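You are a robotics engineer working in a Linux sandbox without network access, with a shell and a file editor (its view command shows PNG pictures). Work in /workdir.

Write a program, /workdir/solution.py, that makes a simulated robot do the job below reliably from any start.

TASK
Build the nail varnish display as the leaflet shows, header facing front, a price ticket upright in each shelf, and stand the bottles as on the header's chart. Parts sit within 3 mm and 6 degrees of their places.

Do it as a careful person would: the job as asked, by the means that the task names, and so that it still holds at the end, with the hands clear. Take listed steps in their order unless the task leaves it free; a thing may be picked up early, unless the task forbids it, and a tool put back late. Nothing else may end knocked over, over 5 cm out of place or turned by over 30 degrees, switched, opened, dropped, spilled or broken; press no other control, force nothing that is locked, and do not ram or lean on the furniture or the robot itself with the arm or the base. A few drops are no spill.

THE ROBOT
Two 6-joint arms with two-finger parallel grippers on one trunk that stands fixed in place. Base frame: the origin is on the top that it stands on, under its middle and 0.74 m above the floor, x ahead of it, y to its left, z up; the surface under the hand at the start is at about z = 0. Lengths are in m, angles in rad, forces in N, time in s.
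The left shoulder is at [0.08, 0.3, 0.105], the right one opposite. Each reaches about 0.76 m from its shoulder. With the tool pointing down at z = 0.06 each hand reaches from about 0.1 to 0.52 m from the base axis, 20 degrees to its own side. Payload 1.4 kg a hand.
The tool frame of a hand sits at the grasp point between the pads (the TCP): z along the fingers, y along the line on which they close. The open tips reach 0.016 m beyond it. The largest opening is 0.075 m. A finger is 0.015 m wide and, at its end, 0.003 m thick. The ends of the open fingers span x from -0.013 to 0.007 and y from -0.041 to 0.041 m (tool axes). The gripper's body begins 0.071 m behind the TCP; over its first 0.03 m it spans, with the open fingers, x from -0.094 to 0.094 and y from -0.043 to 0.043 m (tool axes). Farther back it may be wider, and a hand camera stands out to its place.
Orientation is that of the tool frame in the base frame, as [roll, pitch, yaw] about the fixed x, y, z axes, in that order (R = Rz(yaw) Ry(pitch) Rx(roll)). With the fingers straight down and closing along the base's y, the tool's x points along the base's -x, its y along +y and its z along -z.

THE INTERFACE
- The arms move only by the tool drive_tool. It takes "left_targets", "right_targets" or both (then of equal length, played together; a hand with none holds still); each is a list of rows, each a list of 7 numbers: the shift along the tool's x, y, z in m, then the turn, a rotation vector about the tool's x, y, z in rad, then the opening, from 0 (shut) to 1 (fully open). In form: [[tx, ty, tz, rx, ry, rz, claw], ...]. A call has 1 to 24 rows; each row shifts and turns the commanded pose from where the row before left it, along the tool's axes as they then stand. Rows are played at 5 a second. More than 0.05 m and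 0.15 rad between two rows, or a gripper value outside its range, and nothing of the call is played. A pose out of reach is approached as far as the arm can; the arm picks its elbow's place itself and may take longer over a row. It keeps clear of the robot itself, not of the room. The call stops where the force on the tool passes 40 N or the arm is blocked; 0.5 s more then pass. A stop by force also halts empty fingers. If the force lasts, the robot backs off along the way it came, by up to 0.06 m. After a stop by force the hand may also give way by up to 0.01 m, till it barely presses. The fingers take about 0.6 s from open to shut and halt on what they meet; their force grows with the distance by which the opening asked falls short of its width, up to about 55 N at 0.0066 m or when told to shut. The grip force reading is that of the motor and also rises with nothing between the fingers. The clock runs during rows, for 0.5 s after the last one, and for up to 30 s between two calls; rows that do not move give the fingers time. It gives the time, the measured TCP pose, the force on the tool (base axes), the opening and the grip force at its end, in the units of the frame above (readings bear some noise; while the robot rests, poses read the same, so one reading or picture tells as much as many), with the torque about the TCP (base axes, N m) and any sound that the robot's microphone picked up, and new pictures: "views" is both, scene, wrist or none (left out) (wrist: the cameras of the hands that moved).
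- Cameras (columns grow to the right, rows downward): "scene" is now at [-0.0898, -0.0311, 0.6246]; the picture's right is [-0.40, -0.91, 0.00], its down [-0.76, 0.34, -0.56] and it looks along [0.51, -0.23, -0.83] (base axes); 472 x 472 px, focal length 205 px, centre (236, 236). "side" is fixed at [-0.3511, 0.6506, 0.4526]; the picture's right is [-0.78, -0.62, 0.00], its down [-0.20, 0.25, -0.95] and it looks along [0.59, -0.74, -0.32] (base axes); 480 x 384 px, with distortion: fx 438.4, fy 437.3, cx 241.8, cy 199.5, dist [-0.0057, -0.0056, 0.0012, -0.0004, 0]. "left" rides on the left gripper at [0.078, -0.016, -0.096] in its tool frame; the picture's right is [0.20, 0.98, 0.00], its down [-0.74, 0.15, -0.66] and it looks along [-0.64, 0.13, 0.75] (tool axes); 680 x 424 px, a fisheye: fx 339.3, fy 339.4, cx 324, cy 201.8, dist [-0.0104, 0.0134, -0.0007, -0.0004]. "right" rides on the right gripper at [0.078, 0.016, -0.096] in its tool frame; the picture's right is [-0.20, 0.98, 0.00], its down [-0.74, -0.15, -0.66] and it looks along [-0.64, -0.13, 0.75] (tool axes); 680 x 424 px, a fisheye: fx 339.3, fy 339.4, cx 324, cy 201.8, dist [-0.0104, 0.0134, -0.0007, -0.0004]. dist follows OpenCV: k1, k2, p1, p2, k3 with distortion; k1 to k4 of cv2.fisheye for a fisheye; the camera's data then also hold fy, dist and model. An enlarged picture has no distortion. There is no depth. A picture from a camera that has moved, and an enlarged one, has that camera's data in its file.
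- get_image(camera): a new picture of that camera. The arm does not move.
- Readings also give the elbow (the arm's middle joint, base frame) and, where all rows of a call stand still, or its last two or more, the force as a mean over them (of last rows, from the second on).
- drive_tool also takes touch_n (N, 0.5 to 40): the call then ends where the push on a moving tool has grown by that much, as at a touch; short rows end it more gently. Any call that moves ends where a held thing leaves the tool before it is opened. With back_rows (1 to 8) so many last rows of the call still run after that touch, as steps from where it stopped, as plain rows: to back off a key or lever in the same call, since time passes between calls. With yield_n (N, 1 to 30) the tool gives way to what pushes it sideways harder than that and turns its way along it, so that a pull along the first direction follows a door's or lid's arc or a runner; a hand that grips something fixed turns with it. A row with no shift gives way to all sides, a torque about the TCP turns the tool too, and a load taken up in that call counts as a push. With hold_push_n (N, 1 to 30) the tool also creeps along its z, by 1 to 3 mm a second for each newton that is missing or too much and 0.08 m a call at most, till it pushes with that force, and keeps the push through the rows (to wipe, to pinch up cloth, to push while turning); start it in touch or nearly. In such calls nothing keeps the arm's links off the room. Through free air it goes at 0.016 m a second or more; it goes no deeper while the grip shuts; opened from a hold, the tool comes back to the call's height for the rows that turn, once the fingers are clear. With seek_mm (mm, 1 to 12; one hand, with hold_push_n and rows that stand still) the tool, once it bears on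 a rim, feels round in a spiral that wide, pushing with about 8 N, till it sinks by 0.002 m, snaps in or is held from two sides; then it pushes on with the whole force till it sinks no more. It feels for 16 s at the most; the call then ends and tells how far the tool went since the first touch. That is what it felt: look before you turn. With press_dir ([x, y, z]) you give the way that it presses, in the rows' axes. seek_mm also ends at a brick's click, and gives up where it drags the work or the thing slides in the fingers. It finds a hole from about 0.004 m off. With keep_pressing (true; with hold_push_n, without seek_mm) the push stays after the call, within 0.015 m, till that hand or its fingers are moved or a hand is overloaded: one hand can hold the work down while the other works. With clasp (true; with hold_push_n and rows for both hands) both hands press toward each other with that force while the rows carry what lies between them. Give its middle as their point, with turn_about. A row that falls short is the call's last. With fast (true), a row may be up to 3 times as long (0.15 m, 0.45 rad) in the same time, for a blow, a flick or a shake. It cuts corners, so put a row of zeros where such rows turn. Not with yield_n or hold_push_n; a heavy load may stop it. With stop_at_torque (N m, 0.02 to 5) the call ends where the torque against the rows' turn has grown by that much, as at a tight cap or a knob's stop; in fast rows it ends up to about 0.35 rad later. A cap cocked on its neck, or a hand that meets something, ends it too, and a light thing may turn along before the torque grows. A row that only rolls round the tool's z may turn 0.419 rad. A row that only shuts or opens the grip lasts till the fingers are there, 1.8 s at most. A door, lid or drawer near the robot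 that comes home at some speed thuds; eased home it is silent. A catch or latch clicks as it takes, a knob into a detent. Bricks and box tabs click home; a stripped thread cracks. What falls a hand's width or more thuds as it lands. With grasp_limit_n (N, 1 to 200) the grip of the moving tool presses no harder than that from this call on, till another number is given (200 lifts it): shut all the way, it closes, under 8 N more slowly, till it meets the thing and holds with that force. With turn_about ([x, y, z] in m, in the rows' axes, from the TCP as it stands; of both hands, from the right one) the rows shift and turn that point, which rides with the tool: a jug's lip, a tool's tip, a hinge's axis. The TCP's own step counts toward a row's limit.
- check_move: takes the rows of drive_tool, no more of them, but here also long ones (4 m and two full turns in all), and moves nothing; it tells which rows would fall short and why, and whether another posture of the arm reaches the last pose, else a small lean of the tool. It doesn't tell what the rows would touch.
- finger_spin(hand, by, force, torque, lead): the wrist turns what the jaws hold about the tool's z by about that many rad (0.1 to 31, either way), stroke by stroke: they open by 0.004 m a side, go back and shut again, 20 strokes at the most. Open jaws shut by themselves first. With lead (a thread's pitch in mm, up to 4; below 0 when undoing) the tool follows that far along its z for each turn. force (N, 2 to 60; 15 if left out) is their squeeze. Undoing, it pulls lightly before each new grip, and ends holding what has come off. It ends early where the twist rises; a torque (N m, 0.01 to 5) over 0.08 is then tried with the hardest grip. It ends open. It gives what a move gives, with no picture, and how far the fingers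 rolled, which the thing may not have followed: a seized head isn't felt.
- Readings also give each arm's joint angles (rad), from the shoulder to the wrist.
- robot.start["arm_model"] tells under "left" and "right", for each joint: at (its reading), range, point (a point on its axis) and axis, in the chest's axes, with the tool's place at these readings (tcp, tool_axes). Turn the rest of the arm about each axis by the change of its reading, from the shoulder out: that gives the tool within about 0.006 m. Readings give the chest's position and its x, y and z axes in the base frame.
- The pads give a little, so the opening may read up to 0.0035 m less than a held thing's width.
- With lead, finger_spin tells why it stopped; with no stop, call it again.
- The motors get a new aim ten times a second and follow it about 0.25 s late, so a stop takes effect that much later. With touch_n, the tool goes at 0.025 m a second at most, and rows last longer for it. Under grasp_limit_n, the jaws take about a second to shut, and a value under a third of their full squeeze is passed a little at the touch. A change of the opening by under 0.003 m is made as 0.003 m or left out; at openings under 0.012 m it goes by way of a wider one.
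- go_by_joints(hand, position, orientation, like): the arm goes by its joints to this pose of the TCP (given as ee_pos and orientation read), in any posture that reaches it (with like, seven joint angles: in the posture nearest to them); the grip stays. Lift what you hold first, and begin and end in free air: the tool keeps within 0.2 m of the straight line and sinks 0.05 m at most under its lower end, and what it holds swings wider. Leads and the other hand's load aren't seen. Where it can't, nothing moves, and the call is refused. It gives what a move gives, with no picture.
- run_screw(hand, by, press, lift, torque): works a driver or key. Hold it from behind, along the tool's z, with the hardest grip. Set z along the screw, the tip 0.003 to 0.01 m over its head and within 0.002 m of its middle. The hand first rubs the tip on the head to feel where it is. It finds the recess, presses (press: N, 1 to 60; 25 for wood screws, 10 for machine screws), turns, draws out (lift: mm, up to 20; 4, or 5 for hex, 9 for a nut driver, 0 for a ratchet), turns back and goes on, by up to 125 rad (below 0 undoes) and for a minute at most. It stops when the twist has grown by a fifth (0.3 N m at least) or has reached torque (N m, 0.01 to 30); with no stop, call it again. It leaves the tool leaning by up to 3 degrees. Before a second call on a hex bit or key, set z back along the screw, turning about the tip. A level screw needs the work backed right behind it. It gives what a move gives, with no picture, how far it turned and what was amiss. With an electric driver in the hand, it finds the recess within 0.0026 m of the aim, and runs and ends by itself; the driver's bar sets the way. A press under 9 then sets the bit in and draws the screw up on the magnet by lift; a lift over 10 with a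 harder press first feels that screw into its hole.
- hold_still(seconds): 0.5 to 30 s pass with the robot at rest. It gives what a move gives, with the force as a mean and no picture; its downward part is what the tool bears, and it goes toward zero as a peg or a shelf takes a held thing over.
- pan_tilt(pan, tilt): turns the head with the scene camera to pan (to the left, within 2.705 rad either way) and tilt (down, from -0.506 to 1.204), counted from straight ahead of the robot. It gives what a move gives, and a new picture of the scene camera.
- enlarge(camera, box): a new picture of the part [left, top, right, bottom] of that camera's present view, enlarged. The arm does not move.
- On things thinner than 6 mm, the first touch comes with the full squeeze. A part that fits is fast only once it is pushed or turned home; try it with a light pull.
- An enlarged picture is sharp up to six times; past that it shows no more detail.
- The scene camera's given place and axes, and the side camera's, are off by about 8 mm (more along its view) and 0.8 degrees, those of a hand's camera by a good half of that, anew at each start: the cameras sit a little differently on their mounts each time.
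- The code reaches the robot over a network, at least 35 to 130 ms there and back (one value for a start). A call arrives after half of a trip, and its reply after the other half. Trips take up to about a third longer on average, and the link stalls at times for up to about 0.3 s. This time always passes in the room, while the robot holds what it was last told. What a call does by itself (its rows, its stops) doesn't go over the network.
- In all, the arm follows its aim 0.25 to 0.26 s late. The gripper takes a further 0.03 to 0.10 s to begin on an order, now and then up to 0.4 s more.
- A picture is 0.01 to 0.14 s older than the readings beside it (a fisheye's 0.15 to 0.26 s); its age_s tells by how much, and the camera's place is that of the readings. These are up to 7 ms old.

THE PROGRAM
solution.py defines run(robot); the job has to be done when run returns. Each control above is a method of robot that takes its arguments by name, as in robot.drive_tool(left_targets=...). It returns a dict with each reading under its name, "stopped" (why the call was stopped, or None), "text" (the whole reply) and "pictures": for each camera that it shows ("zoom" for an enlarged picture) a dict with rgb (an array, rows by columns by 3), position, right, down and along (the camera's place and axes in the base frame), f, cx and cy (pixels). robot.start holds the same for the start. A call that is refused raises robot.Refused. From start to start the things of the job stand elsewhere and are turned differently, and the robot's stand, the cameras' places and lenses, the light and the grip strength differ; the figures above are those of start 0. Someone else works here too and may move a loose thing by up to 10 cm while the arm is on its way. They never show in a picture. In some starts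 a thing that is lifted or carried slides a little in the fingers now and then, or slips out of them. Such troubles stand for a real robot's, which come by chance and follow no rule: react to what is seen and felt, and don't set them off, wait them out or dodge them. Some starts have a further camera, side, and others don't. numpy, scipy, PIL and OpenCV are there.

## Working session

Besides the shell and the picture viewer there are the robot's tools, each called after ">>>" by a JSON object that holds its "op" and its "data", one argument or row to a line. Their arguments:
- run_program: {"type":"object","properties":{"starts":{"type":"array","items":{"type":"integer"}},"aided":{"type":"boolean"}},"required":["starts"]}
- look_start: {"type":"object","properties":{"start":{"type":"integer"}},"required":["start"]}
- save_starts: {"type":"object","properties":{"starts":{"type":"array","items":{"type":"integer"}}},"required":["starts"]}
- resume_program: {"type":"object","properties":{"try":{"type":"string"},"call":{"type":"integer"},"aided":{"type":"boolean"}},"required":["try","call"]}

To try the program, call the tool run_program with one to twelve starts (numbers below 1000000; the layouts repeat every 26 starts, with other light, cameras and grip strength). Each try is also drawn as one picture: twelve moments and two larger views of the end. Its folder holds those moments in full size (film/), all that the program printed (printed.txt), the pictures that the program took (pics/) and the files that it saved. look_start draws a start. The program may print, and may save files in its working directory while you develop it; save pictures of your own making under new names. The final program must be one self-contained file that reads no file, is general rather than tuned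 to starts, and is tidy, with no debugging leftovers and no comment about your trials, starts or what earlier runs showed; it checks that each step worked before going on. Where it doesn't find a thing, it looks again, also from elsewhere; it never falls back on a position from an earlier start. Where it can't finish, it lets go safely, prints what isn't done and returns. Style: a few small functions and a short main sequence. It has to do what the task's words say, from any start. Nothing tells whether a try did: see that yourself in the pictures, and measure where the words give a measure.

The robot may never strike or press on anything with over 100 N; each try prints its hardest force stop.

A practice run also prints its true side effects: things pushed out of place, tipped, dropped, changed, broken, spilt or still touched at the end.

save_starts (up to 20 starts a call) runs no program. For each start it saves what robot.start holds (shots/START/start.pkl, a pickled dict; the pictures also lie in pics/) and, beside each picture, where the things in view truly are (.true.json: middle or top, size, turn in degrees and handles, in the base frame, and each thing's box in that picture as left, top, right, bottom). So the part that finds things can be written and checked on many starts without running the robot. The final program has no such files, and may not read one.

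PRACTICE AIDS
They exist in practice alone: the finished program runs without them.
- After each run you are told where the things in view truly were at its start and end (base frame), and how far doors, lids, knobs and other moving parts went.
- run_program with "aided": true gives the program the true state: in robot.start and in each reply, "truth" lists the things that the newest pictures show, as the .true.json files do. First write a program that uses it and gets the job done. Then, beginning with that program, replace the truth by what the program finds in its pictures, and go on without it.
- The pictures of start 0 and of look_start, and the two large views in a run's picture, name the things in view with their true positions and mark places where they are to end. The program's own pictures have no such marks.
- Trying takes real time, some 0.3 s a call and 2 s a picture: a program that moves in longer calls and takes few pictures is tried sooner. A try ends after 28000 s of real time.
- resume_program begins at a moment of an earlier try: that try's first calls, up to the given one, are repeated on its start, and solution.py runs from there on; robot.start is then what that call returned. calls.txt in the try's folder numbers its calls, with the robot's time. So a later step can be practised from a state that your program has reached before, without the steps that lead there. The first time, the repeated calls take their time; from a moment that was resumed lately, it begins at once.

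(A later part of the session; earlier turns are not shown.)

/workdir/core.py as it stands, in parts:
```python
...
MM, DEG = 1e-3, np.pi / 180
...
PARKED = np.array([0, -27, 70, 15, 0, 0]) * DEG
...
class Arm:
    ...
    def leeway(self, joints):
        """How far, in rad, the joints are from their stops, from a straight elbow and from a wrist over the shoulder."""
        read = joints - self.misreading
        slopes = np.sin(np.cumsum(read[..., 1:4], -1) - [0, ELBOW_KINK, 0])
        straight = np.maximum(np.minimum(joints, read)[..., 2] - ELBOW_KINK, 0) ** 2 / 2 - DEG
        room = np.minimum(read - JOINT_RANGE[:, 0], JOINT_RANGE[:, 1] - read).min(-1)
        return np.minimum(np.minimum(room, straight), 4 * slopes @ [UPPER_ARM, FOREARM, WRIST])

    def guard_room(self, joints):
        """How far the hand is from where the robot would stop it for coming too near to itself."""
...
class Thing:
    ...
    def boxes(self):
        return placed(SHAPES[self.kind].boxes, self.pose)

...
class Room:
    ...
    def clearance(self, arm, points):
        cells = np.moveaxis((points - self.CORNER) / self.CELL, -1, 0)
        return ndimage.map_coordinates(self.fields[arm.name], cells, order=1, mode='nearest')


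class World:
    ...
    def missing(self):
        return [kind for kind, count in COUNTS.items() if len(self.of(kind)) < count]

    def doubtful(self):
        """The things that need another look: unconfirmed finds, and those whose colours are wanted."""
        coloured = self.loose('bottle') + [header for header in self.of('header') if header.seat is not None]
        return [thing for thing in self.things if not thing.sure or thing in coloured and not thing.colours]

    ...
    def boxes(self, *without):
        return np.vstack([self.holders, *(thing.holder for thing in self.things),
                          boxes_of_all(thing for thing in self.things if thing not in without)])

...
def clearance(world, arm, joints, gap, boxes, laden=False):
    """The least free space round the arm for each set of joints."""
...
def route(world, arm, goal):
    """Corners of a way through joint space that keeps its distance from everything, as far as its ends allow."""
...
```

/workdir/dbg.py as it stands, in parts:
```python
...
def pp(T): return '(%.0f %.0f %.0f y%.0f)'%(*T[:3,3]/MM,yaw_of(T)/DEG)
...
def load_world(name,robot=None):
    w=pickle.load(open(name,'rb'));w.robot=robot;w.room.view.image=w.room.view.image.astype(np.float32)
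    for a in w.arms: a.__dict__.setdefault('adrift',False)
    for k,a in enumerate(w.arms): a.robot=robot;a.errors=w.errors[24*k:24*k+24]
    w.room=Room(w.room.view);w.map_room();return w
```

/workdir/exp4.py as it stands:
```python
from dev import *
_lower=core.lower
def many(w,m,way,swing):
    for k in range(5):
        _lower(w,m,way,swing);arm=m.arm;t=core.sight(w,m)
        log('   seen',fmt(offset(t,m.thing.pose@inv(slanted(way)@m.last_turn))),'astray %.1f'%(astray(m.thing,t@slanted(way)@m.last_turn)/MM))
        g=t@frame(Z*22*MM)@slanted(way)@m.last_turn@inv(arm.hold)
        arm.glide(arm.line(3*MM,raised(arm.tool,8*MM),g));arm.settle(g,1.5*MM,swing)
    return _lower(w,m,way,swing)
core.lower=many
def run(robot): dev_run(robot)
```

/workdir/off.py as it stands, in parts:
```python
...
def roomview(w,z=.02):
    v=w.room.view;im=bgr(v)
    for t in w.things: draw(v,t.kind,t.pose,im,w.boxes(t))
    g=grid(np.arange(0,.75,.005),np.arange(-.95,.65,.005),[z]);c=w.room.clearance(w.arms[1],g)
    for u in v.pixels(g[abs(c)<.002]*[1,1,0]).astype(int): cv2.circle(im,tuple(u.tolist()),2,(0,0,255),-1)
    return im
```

>>> {"op": "resume_program", "data": {
  "try": "030_start205",
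  "call": 498,
  "aided": true
}}

```text
start 205: the program ran to its end; ended at 1763 s after 582 calls; force stops 0; side effects: none; picture: runs/040_start205/film.png
truly, at the start (base frame, m): black display base middle [0.356, 0.031, 0.013], turned 11.0 degrees; purple stepped side middle [0.422, -0.16, 0.062], turned -102.0 degrees; purple stepped side middle [0.411, -0.215, 0.062], turned -102.0 degrees; white shelf bar middle [0.143, 0.005, 0.008], turned 129.0 degrees; white shelf bar middle [0.245, 0.252, 0.008], turned 81.0 degrees; white shelf bar middle [0.614, 0.059, 0.008], turned -80.0 degrees; pink header card middle [0.49, 0.229, 0.074], turned -91.0 degrees; yellow price ticket middle [0.379, -0.328, 0.023], turned -72.0 degrees; yellow price ticket middle [0.426, -0.313, 0.023], turned -72.0 degrees; yellow price ticket middle [0.474, -0.298, 0.023], turned -72.0 degrees; red nail varnish middle [0.284, -0.26, 0.033], turned -93.0 degrees; pink nail varnish middle [0.18, -0.191, 0.033], turned -126.0 degrees; orange nail varnish middle [0.205, -0.398, 0.033], turned 136.0 degrees; yellow nail varnish middle [0.284, -0.114, 0.033], turned 37.0 degrees; green nail varnish middle [0.159, -0.108, 0.033], turned -73.0 degrees; teal nail varnish middle [0.286, -0.317, 0.033], turned -92.0 degrees
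truly, at the end (base frame, m): black display base middle [0.356, 0.032, 0.013], turned 11.0 degrees; purple stepped side middle [0.425, 0.044, 0.063], turned 11.0 degrees; purple stepped side middle [0.287, 0.018, 0.063], turned 11.0 degrees; white shelf bar middle [0.366, -0.025, 0.039], turned 11.0 degrees; white shelf bar middle [0.358, 0.021, 0.067], turned 11.0 degrees; white shelf bar middle [0.349, 0.067, 0.095], turned 11.0 degrees; pink header card middle [0.343, 0.099, 0.159], turned 11.0 degrees; yellow price ticket middle [0.351, 0.051, 0.109], turned 11.0 degrees; yellow price ticket middle [0.36, 0.006, 0.081], turned 11.0 degrees; yellow price ticket middle [0.37, -0.04, 0.053], turned 11.0 degrees; red nail varnish middle [0.284, -0.26, 0.033], turned -93.0 degrees; pink nail varnish middle [0.18, -0.191, 0.033], turned -126.0 degrees; yellow nail varnish middle [0.284, -0.114, 0.033], turned 37.0 degrees; green nail varnish middle [0.159, -0.108, 0.033], turned -73.0 degrees; teal nail varnish middle [0.286, -0.317, 0.033], turned -92.0 degrees; blue nail varnish middle [0.321, -0.371, 0.033], turned -109.0 degrees
```

```bash
cd /workdir; grep -v ' look ' runs/040*/log.txt | cut -c10-100
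```

```text
 c498 RESUME runs/030_start205/w498.pkl
 c498 CHECKPOINT
 c498 CHECKPOINT
 c498 MOVE ticket 1 right 1.7 (408 -323 5 y107) -> (348 2 64 y10) pad(0 0 26) w2 tilt 15
 c518   gap 1.2 hold 2.2 0.3 -0.5 -0.2 -1.3 -0.2
 c534    peck goal 2 -1.0 -0.4 10.6 0.3 -0.5 0.0 aside [0. 0.] way -1
 c535    peck goal 2 -0.0 -1.8 11.0 -0.1 -0.6 -0.4 aside [0. 0.] way -1
 c539    peck goal 2 1.4 0.7 11.0 0.7 -0.8 0.0 aside [0.4 0.1] way -1
 c540    peck goal 2 -0.1 1.5 10.9 0.5 -0.1 0.2 aside [0.4 0.1] way -1
 c544    peck goal 2 -0.5 -0.2 11.0 0.4 -0.6 0.1 aside [-0.4  0.1] way -1
 c545    peck goal 2 1.6 -1.7 11.3 0.1 -1.7 -0.5 aside [-0.4  0.1] way -1
 c549    peck goal 2 -0.3 -0.2 1.0 -0.2 0.4 -0.1 aside [0.3 0. ] way -1
 c551    peck goal -3 -0.4 1.0 0.1 -0.0 0.0 0.1 aside [0.3 0. ] way -1
 c551   lower 0.1 calls 22
 c552    seen -1.2 0.8 -0.1 -0.1 -0.0 -0.1 astray 1.5
 c565    peck goal 2 -0.1 0.5 10.7 0.2 -0.3 -0.1 aside [0. 0.] way -1
 c566    peck goal 2 -0.5 0.0 10.9 0.2 0.3 -0.0 aside [0. 0.] way -1
 c570    peck goal 2 -0.1 -0.5 3.7 -0.1 0.1 0.1 aside [ 0.  -0.4] way -1
 c572    peck goal -3 1.0 -0.5 2.5 0.2 -0.4 0.2 aside [ 0.  -0.4] way -1
 c573    peck goal -3 0.1 0.8 2.3 0.2 -0.6 0.3 aside [ 0.  -0.4] way -1
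 c577   lower 1.0 calls 17
 c578    seen -1.5 0.5 1.1 -0.3 0.7 0.2 astray 2.1
 c591    peck goal 2 -1.0 -0.1 3.5 0.1 -0.3 0.2 aside [0. 0.] way -1
 c593    peck goal -3 -0.7 -0.8 -0.6 0.1 -0.3 0.1 aside [0. 0.] way -1
 c593   lower -0.6 calls 7
 c594    seen 0.1 0.2 -0.8 0.1 -0.5 0.1 astray 1.1
 c607    peck goal 2 1.1 1.8 9.8 0.6 -0.9 -0.0 aside [0. 0.] way -1
 c608    peck goal 2 0.5 1.0 10.2 0.4 -0.6 -0.2 aside [0. 0.] way -1
 c612    peck goal 2 0.0 -0.9 10.2 0.4 -0.7 0.0 aside [-0.5 -1.1] way -1
 c613    peck goal 2 0.4 -1.4 10.1 0.5 -0.8 0.1 aside [-0.5 -1.1] way -1
 c617    peck goal 2 0.1 -1.4 10.2 0.4 -0.5 -0.2 aside [-0.1 -0.7] way -1
 c618    peck goal 2 -1.5 -0.5 9.7 0.6 0.3 0.2 aside [-0.1 -0.7] way -1
 c622    peck goal 2 -0.6 -0.5 0.3 -0.1 0.2 0.1 aside [-0.1  0. ] way -1
 c624    peck goal -3 -0.8 0.8 -1.0 -0.1 0.1 0.3 aside [-0.1  0. ] way -1
 c624   lower -1.0 calls 22
 c625    seen 0.2 0.6 -1.0 -0.1 0.1 0.5 astray 1.4
 c638    peck goal 2 -0.2 -1.5 9.8 0.3 -0.6 -0.0 aside [0. 0.] way -1
 c639    peck goal 2 -0.1 -2.1 10.1 0.4 -0.0 0.1 aside [0. 0.] way -1
 c643    peck goal 2 -0.2 -0.1 10.4 0.3 -0.4 -0.1 aside [0.1 1. ] way -1
 c644    peck goal 2 -1.1 0.1 10.4 0.1 -0.1 -0.1 aside [0.1 1. ] way -1
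 c648    peck goal 2 1.0 -0.5 10.5 0.4 -0.4 -0.1 aside [-0.2  1.1] way -1
 c649    peck goal 2 2.9 -1.9 10.6 0.1 -1.5 -0.7 aside [-0.2  1.1] way -1
 c653    peck goal 2 -1.3 1.1 10.1 0.3 -0.4 0.1 aside [-1.5  2.1] way -1
 c654    peck goal 2 -2.3 1.9 10.3 0.0 -0.9 0.0 aside [-1.5  2.1] way -1
 c658    peck goal 2 -1.0 -0.7 2.4 -0.1 0.3 0.1 aside [-0.3  0.6] way -1
 c660    peck goal -3 0.1 -0.0 -0.7 0.1 0.0 0.2 aside [-0.3  0.6] way -1
 c660   lower -0.7 calls 27
 c661    seen 0.5 0.4 -1.0 0.2 -0.1 -0.0 astray 1.2
 c672    peck goal 2 -0.3 1.0 10.0 0.5 -0.7 0.2 aside [0. 0.] way -1
 c673    peck goal 2 -0.2 -0.2 10.0 0.6 0.7 0.1 aside [0. 0.] way -1
 c677    peck goal 2 -1.7 -1.9 -0.3 -0.1 0.4 0.0 aside [-0.  -0.6] way -1
 c679    peck goal -3 -0.5 -0.6 -0.1 -0.0 0.2 0.2 aside [-0.  -0.6] way -1
 c679   lower -0.1 calls 12
 c687   placed -0.6 -1.1 -1.1 -0.1 0.1 -0.2
 c687 CHECKPOINT
 c687 MOVE ticket 2 right 2.1 (412 -322 4 y106) -> (356 -44 36 y10) pad(0 0 26) w2 tilt 0
 c694 TROUBLE in grab the ticket is not where it was
 c697 TEXT taken
 c705 survey missing []
 c711 err ba(-13,-8) si(-13,-9) si(-14,-7) sh(-13,-7) sh(-14,-8) sh(-13,-7) he(-13,-7) ti(-
 c711 scene error -12.5 1.1 -3.6 0.0 1.0 0.5
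 c711 MOVE ticket 2 right 1.5 (466 -304 7 y-74) -> (356 -46 36 y11) pad(0 0 26) w2 tilt 15
 c718 TROUBLE in grab the ticket is not where it was
 c718 MOVE ticket 2 right 2.1 (462 -306 7 y-74) -> (356 -46 36 y11) pad(0 0 26) w2 tilt 30
 c736   gap 1.2 hold -1.6 -0.2 1.6 -0.0 -0.1 -0.3
 c748    peck goal 2 -1.4 0.4 8.0 -0.0 -0.2 -0.1 aside [0. 0.] way 1
 c749    peck goal 2 -3.6 1.5 9.3 0.0 -0.1 0.1 aside [0. 0.] way 1
 c753    peck goal 2 -1.1 -0.5 3.4 -0.1 0.1 0.1 aside [ 0.4 -0.2] way 1
 c755    peck goal -3 -0.2 -0.9 -1.3 -0.2 -0.2 0.0 aside [ 0.4 -0.2] way 1
 c755   lower -1.3 calls 12
 c756    seen 0.8 -0.1 -1.9 -0.1 -0.2 -0.1 astray 2.1
 c767    peck goal 2 -0.2 -0.8 8.5 0.1 -0.6 -0.1 aside [0. 0.] way 1
 c768    peck goal 2 -0.2 -2.2 9.0 0.4 -0.3 -0.4 aside [0. 0.] way 1
 c772    peck goal 2 0.2 -0.5 8.7 0.1 -0.6 -0.2 aside [0.1 0.3] way 1
 c773    peck goal 2 -1.2 -0.3 8.9 0.5 0.4 -0.2 aside [0.1 0.3] way 1
 c777    peck goal 2 0.4 1.2 5.9 0.1 -0.3 0.0 aside [-0.2  0.2] way 1
 c778    peck goal 2 1.3 0.7 5.1 -0.2 -0.5 -0.1 aside [-0.2  0.2] way 1
 c784    peck goal -3 -1.3 -0.9 -1.1 -0.1 0.1 0.0 aside [-0.2  0.2] way 1
 c784   lower -1.1 calls 22
 c785    seen -0.1 0.3 -0.9 -0.1 0.2 0.1 astray 1.1
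 c796    peck goal 2 -1.1 -0.5 8.0 0.2 -0.4 -0.0 aside [0. 0.] way 1
 c797    peck goal 2 -0.3 -1.5 8.6 0.2 -0.5 -0.2 aside [0. 0.] way 1
 c801    peck goal 2 1.3 0.3 9.0 0.4 -0.5 0.0 aside [0.6 0.3] way 1
 c802    peck goal 2 -0.4 1.6 8.8 0.7 0.0 0.4 aside [0.6 0.3] way 1
 c806    peck goal 2 -0.5 0.4 6.1 0.3 -0.3 0.0 aside [ 0.3 -0.2] way 1
 c807    peck goal 2 -0.1 0.3 6.2 -0.1 -0.3 -0.1 aside [ 0.3 -0.2] way 1
 c811    peck goal 2 1.0 -1.5 8.6 0.3 -0.3 -0.3 aside [ 1.3 -0.5] way 1
 c812    peck goal 2 1.3 -1.7 8.4 0.2 -0.5 -0.4 aside [ 1.3 -0.5] way 1
 c816    peck goal 2 -1.0 -0.3 8.1 0.5 -0.6 0.1 aside [ 0.6 -0.1] way 1
 c817    peck goal 2 -2.9 -0.5 8.6 1.1 0.9 -0.1 aside [ 0.6 -0.1] way 1
 c817   lower 8.6 calls 26
 c818    seen -4.2 -0.4 9.0 1.3 1.3 -0.7 astray 10.4
 c831    peck goal 2 0.0 -0.2 7.5 0.1 -0.1 -0.0 aside [0. 0.] way 1
 c832    peck goal 2 0.3 -1.2 7.5 -0.1 0.3 -0.0 aside [0. 0.] way 1
 c836    peck goal 2 0.7 -0.4 6.9 0.1 -0.4 0.1 aside [-0.   0.1] way 1
 c837    peck goal 2 0.3 -0.2 7.3 0.1 -0.5 -0.1 aside [-0.   0.1] way 1
 c841    peck goal 2 1.9 1.7 7.4 0.2 -0.4 0.2 aside [0.1 0.4] way 1
 c842    peck goal 2 2.0 1.1 7.0 0.1 0.0 0.1 aside [0.1 0.4] way 1
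 c846    peck goal 2 1.0 -0.4 6.9 0.2 -0.5 -0.0 aside [-1.  0.] way 1
 c847    peck goal 2 -0.0 0.5 6.9 0.2 -0.4 0.2 aside [-1.  0.] way 1
 c851    peck goal 2 -0.8 2.5 6.8 0.2 -0.6 0.2 aside [-2.9  0.5] way 1
 c852    peck goal 2 0.7 2.5 6.1 0.2 -1.0 0.2 aside [-2.9  0.5] way 1
 c852   lower 6.1 calls 26
 c853    seen 1.0 2.4 6.0 0.1 -1.0 0.2 astray 6.9
 c864    peck goal 2 0.5 -0.5 6.9 0.2 -0.4 -0.1 aside [0. 0.] way 1
 c865    peck goal 2 1.5 -1.9 7.0 0.2 -0.5 -0.2 aside [0. 0.] way 1
 c869    peck goal 2 -0.9 1.6 6.4 0.3 -0.2 0.2 aside [-0.3  0.2] way 1
 c870    peck goal 2 -1.1 3.0 6.5 0.4 -0.4 0.3 aside [-0.3  0.2] way 1
 c874    peck goal 2 0.3 0.8 6.6 0.3 -0.3 0.1 aside [ 0.  -0.1] way 1
 c875    peck goal 2 1.2 0.7 6.5 0.2 -0.9 0.2 aside [ 0.  -0.1] way 1
 c879    peck goal 2 -1.1 -1.4 5.9 0.1 -0.3 -0.1 aside [-0.4 -1.1] way 1
 c880    peck goal 2 -1.1 -1.1 5.7 0.0 -0.8 0.0 aside [-0.4 -1.1] way 1
 c886    peck goal -3 -1.6 -0.1 -3.8 0.1 0.0 0.1 aside [-0.4 -1.1] way 1
 c886   lower -3.8 calls 27
 c887    seen -0.1 -0.6 -3.7 0.1 0.1 0.0 astray 3.8
 c900    peck goal 2 0.4 -0.0 6.3 0.4 -0.5 0.1 aside [0. 0.] way 1
 c901    peck goal 2 0.8 -0.7 6.5 0.4 -0.6 -0.1 aside [0. 0.] way 1
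 c905    peck goal 2 1.1 0.3 6.9 0.4 -0.6 -0.1 aside [-0.3 -0.1] way 1
 c906    peck goal 2 0.8 1.2 6.6 0.4 -0.8 0.1 aside [-0.3 -0.1] way 1
 c910    peck goal 2 0.7 -1.0 5.9 0.3 -0.5 -0.2 aside [-0.3 -0.7] way 1
 c911    peck goal 2 0.7 -1.2 6.3 0.3 -0.5 -0.0 aside [-0.3 -0.7] way 1
 c919    peck goal 2 -0.4 -1.7 7.0 0.2 -0.5 -0.2 aside [-0.6 -0.5] way 1
 c920    peck goal 2 0.9 -2.0 6.8 0.1 -0.6 -0.1 aside [-0.6 -0.5] way 1
 c924    peck goal 2 -2.7 -1.2 2.9 0.1 -0.1 0.0 aside [-0.2  0.7] way 1
 c926    peck goal -3 0.1 0.5 3.8 0.2 -0.6 0.1 aside [-0.2  0.7] way 1
 c927    peck goal -3 -0.6 -0.1 3.9 0.3 -0.4 -0.2 aside [-0.2  0.7] way 1
 c931   lower 4.1 calls 36
 c945    peck goal 2 -2.1 -1.3 6.2 -0.1 -0.0 0.1 aside [0. 0.] way 1
 c946    peck goal 2 -1.8 -2.9 6.7 -0.1 0.2 -0.2 aside [0. 0.] way 1
 c950    peck goal 2 1.5 1.3 6.6 0.1 -0.4 -0.0 aside [0.8 0.6] way 1
 c951    peck goal 2 0.7 2.4 6.5 0.2 -0.7 0.1 aside [0.8 0.6] way 1
 c955    peck goal 2 -1.3 0.3 6.3 0.2 -0.5 -0.0 aside [ 0.  -0.1] way 1
 c956    peck goal 2 -2.1 0.8 6.7 0.1 -0.6 0.1 aside [ 0.  -0.1] way 1
 c960    peck goal 2 0.0 -1.0 7.2 0.2 -0.4 -0.1 aside [ 0.7 -0.7] way 1
 c961    peck goal 2 0.4 -1.6 7.0 0.1 -0.5 -0.2 aside [ 0.7 -0.7] way 1
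 c965    peck goal 2 1.1 0.5 6.9 0.1 -0.3 0.0 aside [ 1.8 -1. ] way 1
 c966    peck goal 2 1.0 0.1 7.0 0.2 -0.3 -0.1 aside [ 1.8 -1. ] way 1
 c966   lower 7.0 calls 26
 c967    seen 0.5 0.1 7.1 0.2 0.1 -0.2 astray 7.1
 c976    peck goal 2 -0.3 0.8 6.4 0.2 -0.3 0.0 aside [0. 0.] way 1
 c977    peck goal 2 -0.5 1.4 6.8 0.2 -0.7 0.2 aside [0. 0.] way 1
 c981    peck goal 2 -0.6 -0.8 5.7 0.1 -0.3 -0.2 aside [ 0.2 -0.3] way 1
 c982    peck goal 2 -0.9 -0.4 5.8 0.2 -0.3 -0.1 aside [ 0.2 -0.3] way 1
 c988    peck goal -3 -0.6 0.1 -3.5 0.3 0.2 0.1 aside [ 0.2 -0.3] way 1
 c988   lower -3.5 calls 17
 c989    seen 1.7 -0.7 -3.8 0.3 0.4 0.3 astray 4.3
 c1002    peck goal 2 1.3 0.6 6.7 0.3 -0.6 -0.1 aside [0. 0.] way 1
 c1003    peck goal 2 1.0 0.9 7.0 0.1 -0.5 0.0 aside [0. 0.] way 1
 c1007    peck goal 2 -0.7 0.2 2.5 0.4 0.0 0.1 aside [-0.4 -0.2] way 1
 c1009    peck goal -3 0.7 0.2 0.1 0.4 -0.5 -0.0 aside [-0.4 -0.2] way 1
 c1009   lower 0.1 calls 12
 c1010    seen 1.3 -1.0 0.1 0.4 -0.5 -0.2 astray 1.7
 c1023    peck goal 2 1.3 1.4 3.9 0.1 -0.1 0.1 aside [0. 0.] way 1
 c1025    peck goal -3 1.3 0.1 -2.0 -0.0 -0.3 -0.0 aside [0. 0.] way 1
 c1025   lower -2.0 calls 7
 c1026    seen 1.3 -0.5 -1.6 0.0 -0.2 0.1 astray 2.1
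 c1039    peck goal 2 -1.5 -1.1 6.4 0.1 -0.2 -0.0 aside [0. 0.] way 1
 c1040    peck goal 2 -1.4 -1.0 6.6 -0.0 -0.4 0.1 aside [0. 0.] way 1
 c1044    peck goal 2 1.5 -0.1 6.5 0.2 -0.5 -0.2 aside [0.6 0.5] way 1
 c1045    peck goal 2 2.4 0.3 6.6 -0.3 -1.7 -0.2 aside [0.6 0.5] way 1
 c1049    peck goal 2 0.4 0.2 5.3 0.3 -0.4 0.1 aside [-0.2  0.8] way 1
 c1050    peck goal 2 1.6 -0.7 5.1 0.3 -0.4 -0.2 aside [-0.2  0.8] way 1
 c1056    peck goal -3 0.9 0.4 1.9 0.0 -0.3 0.1 aside [-0.2  0.8] way 1
 c1056   lower 1.9 calls 22
 c1057    seen 0.5 -0.3 2.1 0.1 -0.3 -0.2 astray 2.3
 c1070    peck goal 2 -1.2 0.0 1.7 0.1 0.1 -0.0 aside [0. 0.] way 1
 c1072    peck goal -3 0.1 -0.0 -0.4 0.2 -0.3 -0.1 aside [0. 0.] way 1
 c1072   lower -0.4 calls 7
 c1080   placed 0.6 0.8 -1.0 0.2 0.1 -179.6
 c1080 CHECKPOINT
```

```bash
cd /workdir && cat m2.py t42.py t44.py; grep -E ' c(736|756|887|989|1026) look' runs/040*/log.txt | cut -c1-150
```

```text
"""m2.py run start name name ... -> pics/a.png"""
import sys,glob,cv2,numpy as np
from dbg import stack
ims=[]
for a in sys.argv[2:]:
    s,n=a.split(':');f=glob.glob('runs/%s_start%s*/looks/%s*.jpg'%(sys.argv[1],s,n))[0];im=cv2.imread(f)
    if im.shape[1]>1000: im=im[150:850,150:1500];im=cv2.resize(im,None,fx=1000/1350,fy=1000/1350,interpolation=cv2.INTER_AREA)[:500];parts=[im[:,:500].copy(),im[:,500:].copy()]
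    else: parts=[cv2.resize(im,(500,500),interpolation=cv2.INTER_AREA)]
    cv2.putText(parts[0],a,(5,20),0,.6,(0,255,255),2);ims+=parts
cv2.imwrite('pics/a.png',stack(ims,2 if len(ims)<5 else 3 if len(ims) in(5,6) and not any('s' in a for a in sys.argv[2:]) else 4))
"""t42.py run start kind look... : fits vs prior and truth"""
from dbg import *
d=glob.glob('runs/%s_start%s*/looks/'%(sys.argv[1],sys.argv[2]))[0];ims=[]
for n in sys.argv[4:]:
    L=pickle.load(open(d+n+'.pkl','rb'));rgb=cv2.imdecode(L['rgb'],1)
    v=View(rgb,L['pose'],np.array([[L['focal'],0,L['centre'][0]],[0,0,L['centre'][1]]]),L['balls']);im=cv2.resize(bgr(v),None,fx=3,fy=3,interpolation=cv2.INTER_CUBIC)
    for (k,p,q,seat,ld),b in zip(L['fits'],L['boxes']):
        if k==sys.argv[3] and q>0:
            pre=min([x[1] for x in L['pre']['things'] if x[0]==k],key=lambda x:distance(x,p))
            print(n,pp(p),'q%.2f'%q,'load' if ld else seat,'vs prior',fmt(offset(pre,p)),'| lean',fmt(offset(frame(p[:3,3],Z*yaw_of(p)),p))[12:])
            draw(v,k,pre,im,b,(255,0,0),3);draw(v,k,p,im,b,(0,255,0),3);c=(v.pixels(apply(p,SHAPES[k].balls[:,:3])).mean(0)*3).astype(int).clip(250,2040-250)
    ims.append(im[c[1]-250:c[1]+250,c[0]-250:c[0]+250])
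cv2.imwrite('pics/a.png',stack(ims,3))
from dbg import *
d=glob.glob('runs/%s_start%s*/looks/'%(sys.argv[1],sys.argv[2]))[0];ref=None
for f in sorted(glob.glob(d+'*.pkl')):
    L=pickle.load(open(f,'rb'));F=L['fits'];ld=[x for x in F if x[4]];h=[x for x in F if x[0]=='shelf' and x[3] is not None]
    if ld and h:
        ref=h[0][1] if ref is None else ref
        print(f[-7:-4],'ba %.2f'%F[0][2],'shelf q%.2f'%h[0][2],fmt(offset(ref,h[0][1])),'| hold q%.2f'%ld[0][2],fmt(offset(np.eye(4),inv(ld[0][1])@L['tool']@frame(turn=Y*np.pi))),'| rel',fmt(offset(h[0][1]@frame([0,-.0155,.016]),ld[0][1]))[:16])
 525 1175 c736 look 036 right ti*:0.71/0.49 
 575 1208 c756 look 040 right ti*:0.76/0.25 sh0:0.78/0.56 
 936 1430 c887 look 065 right ti*:0.76/0.27 sh0:0.78/0.57 
1220 1603 c989 look 083 right ti*:0.75/0.25 sh0:0.77/0.56 
1324 1672 c1026 look 088 right ti*:0.79/0.27 sh0:0.78/0.57 
```

```bash
cd /workdir && python3 t44.py 040 205 | sed -n '28,75p' | awk 'NR%3==1' | cut -c1-150; python3 t42.py 040 205 ticket 036 040 065 083 088
```

```text
036 ba 0.00 shelf q0.00 -0.1 -48.5 -28.0 0.0 0.0 0.4 | hold q0.71 5.7 0.2 31.3 -46.7 -0.1 -173.6 | rel 56.7 -275.3 -19.
039 ba 0.68 shelf q0.79 1.2 -47.6 -28.3 -0.0 -0.0 -0.3 | hold q0.80 5.9 0.3 30.8 -46.0 0.1 -173.7 | rel -4.3 1.5 2.5 -12
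042 ba 0.54 shelf q0.81 0.5 -46.7 -28.0 -0.0 -0.1 -0.1 | hold q0.72 5.8 0.6 30.8 -46.4 0.4 -173.3 | rel -1.0 -2.2 2.2 12
045 ba 0.69 shelf q0.79 -1.0 -47.5 -27.7 -0.0 -0.1 0.0 | hold q0.77 5.6 0.6 30.9 -47.9 0.6 -173.1 | rel -0.9 0.3 -7.7 -1
048 ba 0.67 shelf q0.79 -0.5 -48.7 -28.1 -0.1 0.0 -0.0 | hold q0.71 5.7 0.3 31.0 -47.0 0.6 -173.3 | rel -1.2 1.5 2.0 -12
051 ba 0.58 shelf q0.82 -0.4 -48.3 -28.0 -0.0 -0.0 0.1 | hold q0.68 5.1 0.6 31.0 -48.9 1.0 -172.5 | rel -3.6 -0.5 1.8 14
054 ba 0.53 shelf q0.81 -0.5 -47.5 -28.0 -0.1 -0.1 0.1 | hold q0.66 3.2 1.0 31.6 -52.4 1.3 -170.7 | rel -0.4 -1.2 0.6 13
057 ba 0.71 shelf q0.79 0.5 -48.3 -28.0 -0.0 -0.1 0.1 | hold q0.67 3.1 0.7 31.5 -53.0 1.2 -170.5 | rel -0.8 0.5 0.0 -12
060 ba 0.71 shelf q0.82 0.7 -48.4 -27.7 -0.0 -0.1 0.1 | hold q0.71 6.2 0.3 31.9 -50.1 0.3 -171.3 | rel 1.3 -1.6 15.1 10
063 ba 0.64 shelf q0.80 0.5 -48.4 -27.8 -0.0 -0.1 0.1 | hold q0.73 7.1 0.2 31.9 -48.6 0.3 -171.8 | rel 0.3 0.6 -0.4 -11
066 ba 0.72 shelf q0.83 -0.4 -49.0 -27.2 -0.0 -0.1 0.3 | hold q0.71 7.7 -0.0 32.1 -47.9 0.3 -172.3 | rel -2.6 -0.4 11.7 1
069 ba 0.65 shelf q0.81 0.0 -48.8 -27.9 0.0 -0.1 0.1 | hold q0.72 7.6 -0.1 32.1 -47.6 0.4 -172.4 | rel -0.1 -1.2 -0.5 -
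072 ba 0.79 shelf q0.84 -0.3 -49.1 -27.8 -0.0 -0.1 -0.0 | hold q0.78 8.5 -0.1 32.4 -46.9 0.3 -173.0 | rel 4.9 3.4 19.5 -10
075 ba 0.68 shelf q0.78 0.5 -48.1 -28.6 -0.1 -0.1 0.1 | hold q0.76 8.7 0.0 32.8 -46.8 0.4 -173.1 | rel -0.1 2.3 -0.4 -1
078 ba 0.62 shelf q0.80 0.4 -48.0 -28.2 -0.1 -0.1 0.2 | hold q0.79 8.3 -0.2 32.6 -46.5 0.2 -173.2 | rel 0.2 0.0 0.1 12.2
081 ba 0.69 shelf q0.78 0.9 -48.4 -28.0 -0.0 -0.1 0.1 | hold q0.72 8.6 -0.1 32.5 -46.5 0.2 -173.2 | rel -1.3 1.4 -0.1 -1
036 (463 -306 26 y106) q0.71 load vs prior -1.6 -0.2 1.6 -0.0 -0.1 -0.3 | lean 9.2 -0.0 0.0
040 (357 -46 37 y-170) q0.76 load vs prior -0.6 -0.5 -0.2 -0.1 0.0 -0.1 | lean 0.2 -7.8 0.0
065 (355 -47 36 y-170) q0.76 load vs prior 0.1 0.0 0.1 0.0 -0.1 0.0 | lean -0.1 -8.1 -0.0
083 (356 -46 36 y-169) q0.75 load vs prior 0.1 -0.0 0.3 -0.0 -0.2 -0.0 | lean -0.3 -8.4 -0.0
088 (356 -47 38 y-170) q0.79 load vs prior 0.5 0.3 0.4 -0.0 -0.1 0.1 | lean -0.0 -7.8 -0.0
```

View /workdir/pics/a.png

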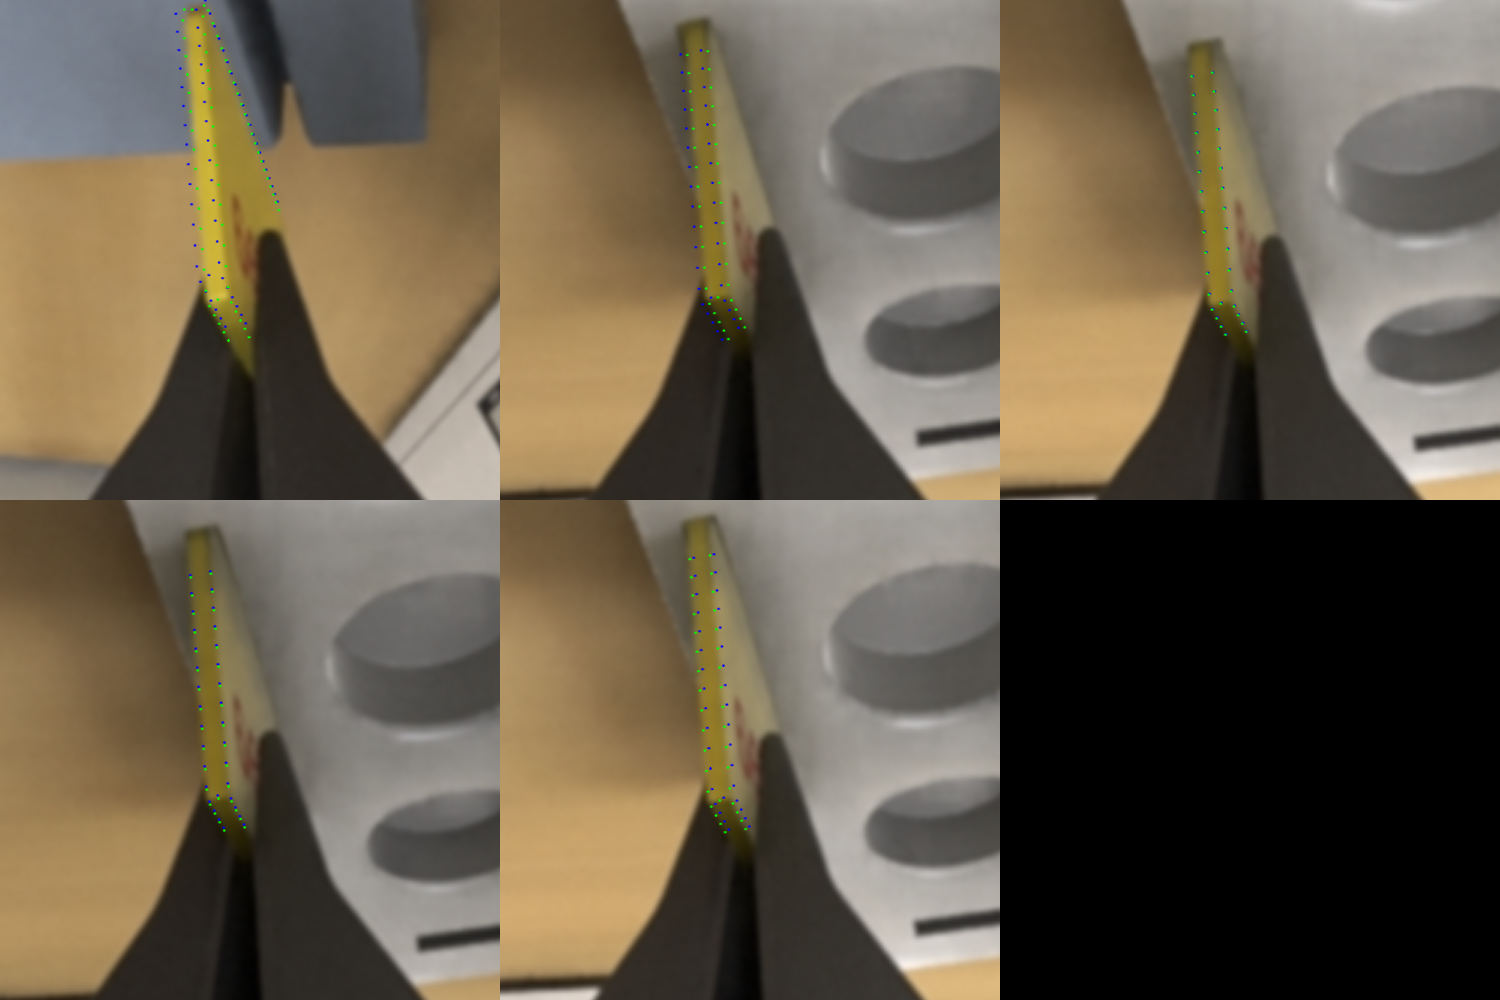

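```bash
cd /workdir; cut -c1-200 runs/030_start196/log.txt | tail -32; cat dbg.py | head -60; cat off.py dry.py
```

```text
  72   39 c24 look 002 right ba:0.73/0.94 
  78   46 c29 look 003 right ba:0.75/1.00 
  84   55 c34 look 004 right ba:0.79/0.93 
  89   59 c37 look 005 right ba:0.78/0.88 
  97   64 c40 look 006 right ba:0.75/1.00 
 110   78 c45 look 007 right ba:0.78/0.98 
 118   83 c48 look 008 right ba:0.75/0.91 
 128   90 c51 look 009 right ba:0.74/1.00 
 139  107 c58 look 010 left ba:0.74/0.72 
 144  115 c63 look 011 left ba:0.75/0.99 
 148  119 c66 look 012 left ba:0.69/1.00 
 151  122 c69 look 013 left ba:0.77/0.98 
 163  126 c72 look 014 left ba:0.71/0.95 
 179  134 c75 look 015 left ba:0.67/0.90 
 197  142 c78 look 016 left ba:0.77/0.76 
 212  151 c81 look 017 left ba:0.71/0.59 
 233  171 c90 look 018 right ba:0.35/0.09 
 249  178 c93 look 019 right ba:0.58/0.15 
 261  185 c96 look 020 right ba:0.52/0.16 
 281  190 c99 look 021 right ba:0.70/0.31 
 294  199 c102 look 022 right ba:0.73/0.21 
 303  206 c105 look 023 right ba:0.74/0.49 
 315  216 c110 look 024 right ti:0.43/0.83 
 324  220 c113 look 025 right  
 333  225 c116 look 026 right  
 341  229 c119 look 027 right bo:0.44/0.50 
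 352  234 c122 look 028 right ba:0.69/0.22 
 360  240 c125 look 029 right ti:0.43/0.82 
 393  266 c134 look 030 right ba:0.75/0.31 
 409  266 c134 TROUBLE in route no free way for the right arm
 409  266 c134 PRINT Not done: no free way for the right arm
 409  266 c134 CHECKPOINT
import pickle,time,glob,sys,os
from core import *
import core
np.set_printoptions(precision=3,suppress=True,linewidth=200)
def draw(view,kind,pose,im,boxes=NO_BOXES,col=(0,255,0),scale=1):
    pose=facing(view,kind,pose)
    P,_,_=seen_edges(view,SHAPES[kind],pose,boxes)
    for u in view.pixels(apply(pose,P)): cv2.circle(im,tuple(((u+.5)*scale*16-8).astype(int).tolist()),10,col,-1,cv2.LINE_AA,4)
def bgr(view): return np.clip(view.image,0,255).astype(np.uint8)[...,::-1].copy()
def stack(ims,cols):
    h=max(i.shape[0] for i in ims);w=max(i.shape[1] for i in ims);W=np.zeros((h*((len(ims)+cols-1)//cols),w*cols,3),np.uint8)
    for k,i in enumerate(ims): W[k//cols*h:k//cols*h+i.shape[0],k%cols*w:k%cols*w+i.shape[1]]=i
    return W
def fmt(x): return ' '.join('%.1f'%v for v in np.r_[x[:3]/MM,x[3:]/DEG])
def pp(T): return '(%.0f %.0f %.0f y%.0f)'%(*T[:3,3]/MM,yaw_of(T)/DEG)
def kind_of(name): return [k for k,n in (('base','base'),('side','side'),('shelf','shelf'),('header','header'),('ticket','ticket'),('bottle','varnish')) if n in name][0]
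def true_pose(t): return frame([*t['centre'][:2],t['foot_top_z'][0]],Z*t['yaw']*DEG)
def save_world(w,name,calls=0):
    import copy
    r=w.robot;w.robot=None
    for a in w.arms: a.robot=None
    room=w.room;w.room=copy.copy(room);w.room.fields={};w.room.view=copy.copy(room.view);w.room.view.maps={};w.room.view.image=np.clip(room.view.image,0,255).astype(np.uint8)
    pickle.dump(w,open(name,'wb'));w.robot=r;w.room=room
    for a in w.arms: a.robot=r
def load_world(name,robot=None):
    w=pickle.load(open(name,'rb'));w.robot=robot;w.room.view.image=w.room.view.image.astype(np.float32)
    for a in w.arms: a.__dict__.setdefault('adrift',False)
    for k,a in enumerate(w.arms): a.robot=robot;a.errors=w.errors[24*k:24*k+24]
    w.room=Room(w.room.view);w.map_room();return w
"""offline world from a saved start and its truth"""
from dbg import *
from lay import truth
from t5 import Fake
from types import SimpleNamespace as NS
def offline(s):
    w=load_world('/workdir/real/%d.pkl'%s);w.robot=f=Fake(w)
    for a in w.arms: a.robot=f;a.bias=np.zeros(6);a.aim=a.reading=a.shoulder@link_poses(PARKED-a.misreading)[3]
    w.site=w.base.pose
    return w
def roomview(w,z=.02):
    v=w.room.view;im=bgr(v)
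    for t in w.things: draw(v,t.kind,t.pose,im,w.boxes(t))
    g=grid(np.arange(0,.75,.005),np.arange(-.95,.65,.005),[z]);c=w.room.clearance(w.arms[1],g)
    for u in v.pixels(g[abs(c)<.002]*[1,1,0]).astype(int): cv2.circle(im,tuple(u.tolist()),2,(0,0,255),-1)
    return im
"""whole job offline with perfect senses"""
import off,dev
from dev import *
from types import SimpleNamespace as NS
def look(w,arm,things=None):
    return None,{t:NS(quality=1,seen=1) for t in w.things}
World.look=look;dev.save_world=lambda *a:0
_grab=core.grab
def grab(w,m): S['m']=m;return _grab(w,m)
core.grab=grab
def refresh(w): w.base.sure=True
core.refresh=refresh
_read=Arm.read
def read(a,r):
    _read(a,r)
    if a.opening==0: a.gap=S['m'].width
Arm.read=read
World.bottle_seats=lambda w: dict(zip([n for n in range(9) if not w.seated('bottle',n)],w.loose('bottle')))
World.missing=lambda w: []
import dbg;core.probe=lambda *a:0;Arm.play=dev._play
_route=core.route;NF=[0]
def route(w,arm,goal):
    try: return _route(w,arm,goal)
    except Trouble:
        NF[0]+=1;w.dump=(arm.name,goal);dbg.save_world(w,'pics/rf%d_%d.pkl'%(s,NF[0]));raise
core.route=route
for s in map(int,sys.argv[1:]):
    w=off.offline(s);out=[];dev.log=lambda *a: out.append(' '.join(map(str,a)));t0=time.time()
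    try:
        w.site=None;core.persist(w,core.set_up_base);t1=time.time()
        for k,n in STEPS[:9+len(w.of('bottle'))]: core.persist(w,core.fill_seat,k,n)
        res='ok'
    except Trouble as e: res='FAIL %s'%e
    M=[l for l in out if l.startswith('MOVE')];open('pics/dry%d.txt'%s,'w').write('\n'.join(out))
    print(s,res,pp(w.site) if distance(w.site,off.offline(s).base.pose)>.001 else '','moves',len(M),'rows',w.robot.rows,'%.0f+%.0fs'%(t1-t0,time.time()-t1),[' '.join(l.split()[1:5]) for l in M if 'None' in l or float(l.split()[4])>3.5],[l[8:50] for l in out if 'TROUBLE' in l][:3],flush=True)
```

```bash
cd /workdir && export OMP_NUM_THREADS=1 && cat > t45.py <<'E'
from dbg import *
import off
w=load_world('runs/030_start196/w134.pkl')
print(w.missing(),[(t.kind,pp(t.pose),t.sure) for t in w.doubtful()])
for a in w.arms: print(a.name,a.aimed/DEG,clearance(w,a,a.aimed,a.gap,w.boxes(),True),a.leeway(a.aimed)/DEG,a.guard_room(a.aimed),pp(a.tool))
im=off.roomview(w);cv2.imwrite('pics/a.png',cv2.resize(im,None,fx=.75,fy=.75,interpolation=cv2.INTER_AREA))
a=w.arms[1]
for k in range(2):
    try: print(len(route(w,a,PARKED)))
    except Trouble as e: print(e)
E
python3 t45.py; python3 m2.py 030 196:018 196:024 196:025 196:026 196:027 196:028 196:029 196:030; cp pics/a.png pics/b.png; python3 t45.py >/dev/null
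```

```text
['side'] []
left [ -0.033 -27.027  70.004  15.009   0.031   0.003] 0.043497235506772994 16.299575008298177 0.26705370228660036 (309 297 652 y1)
right [ 11.434  32.02   81.471  54.767 -46.163 -36.425] 0.032712779253721236 34.49288361342883 0.15344187028281978 (504 -337 114 y-143)
5
5
```

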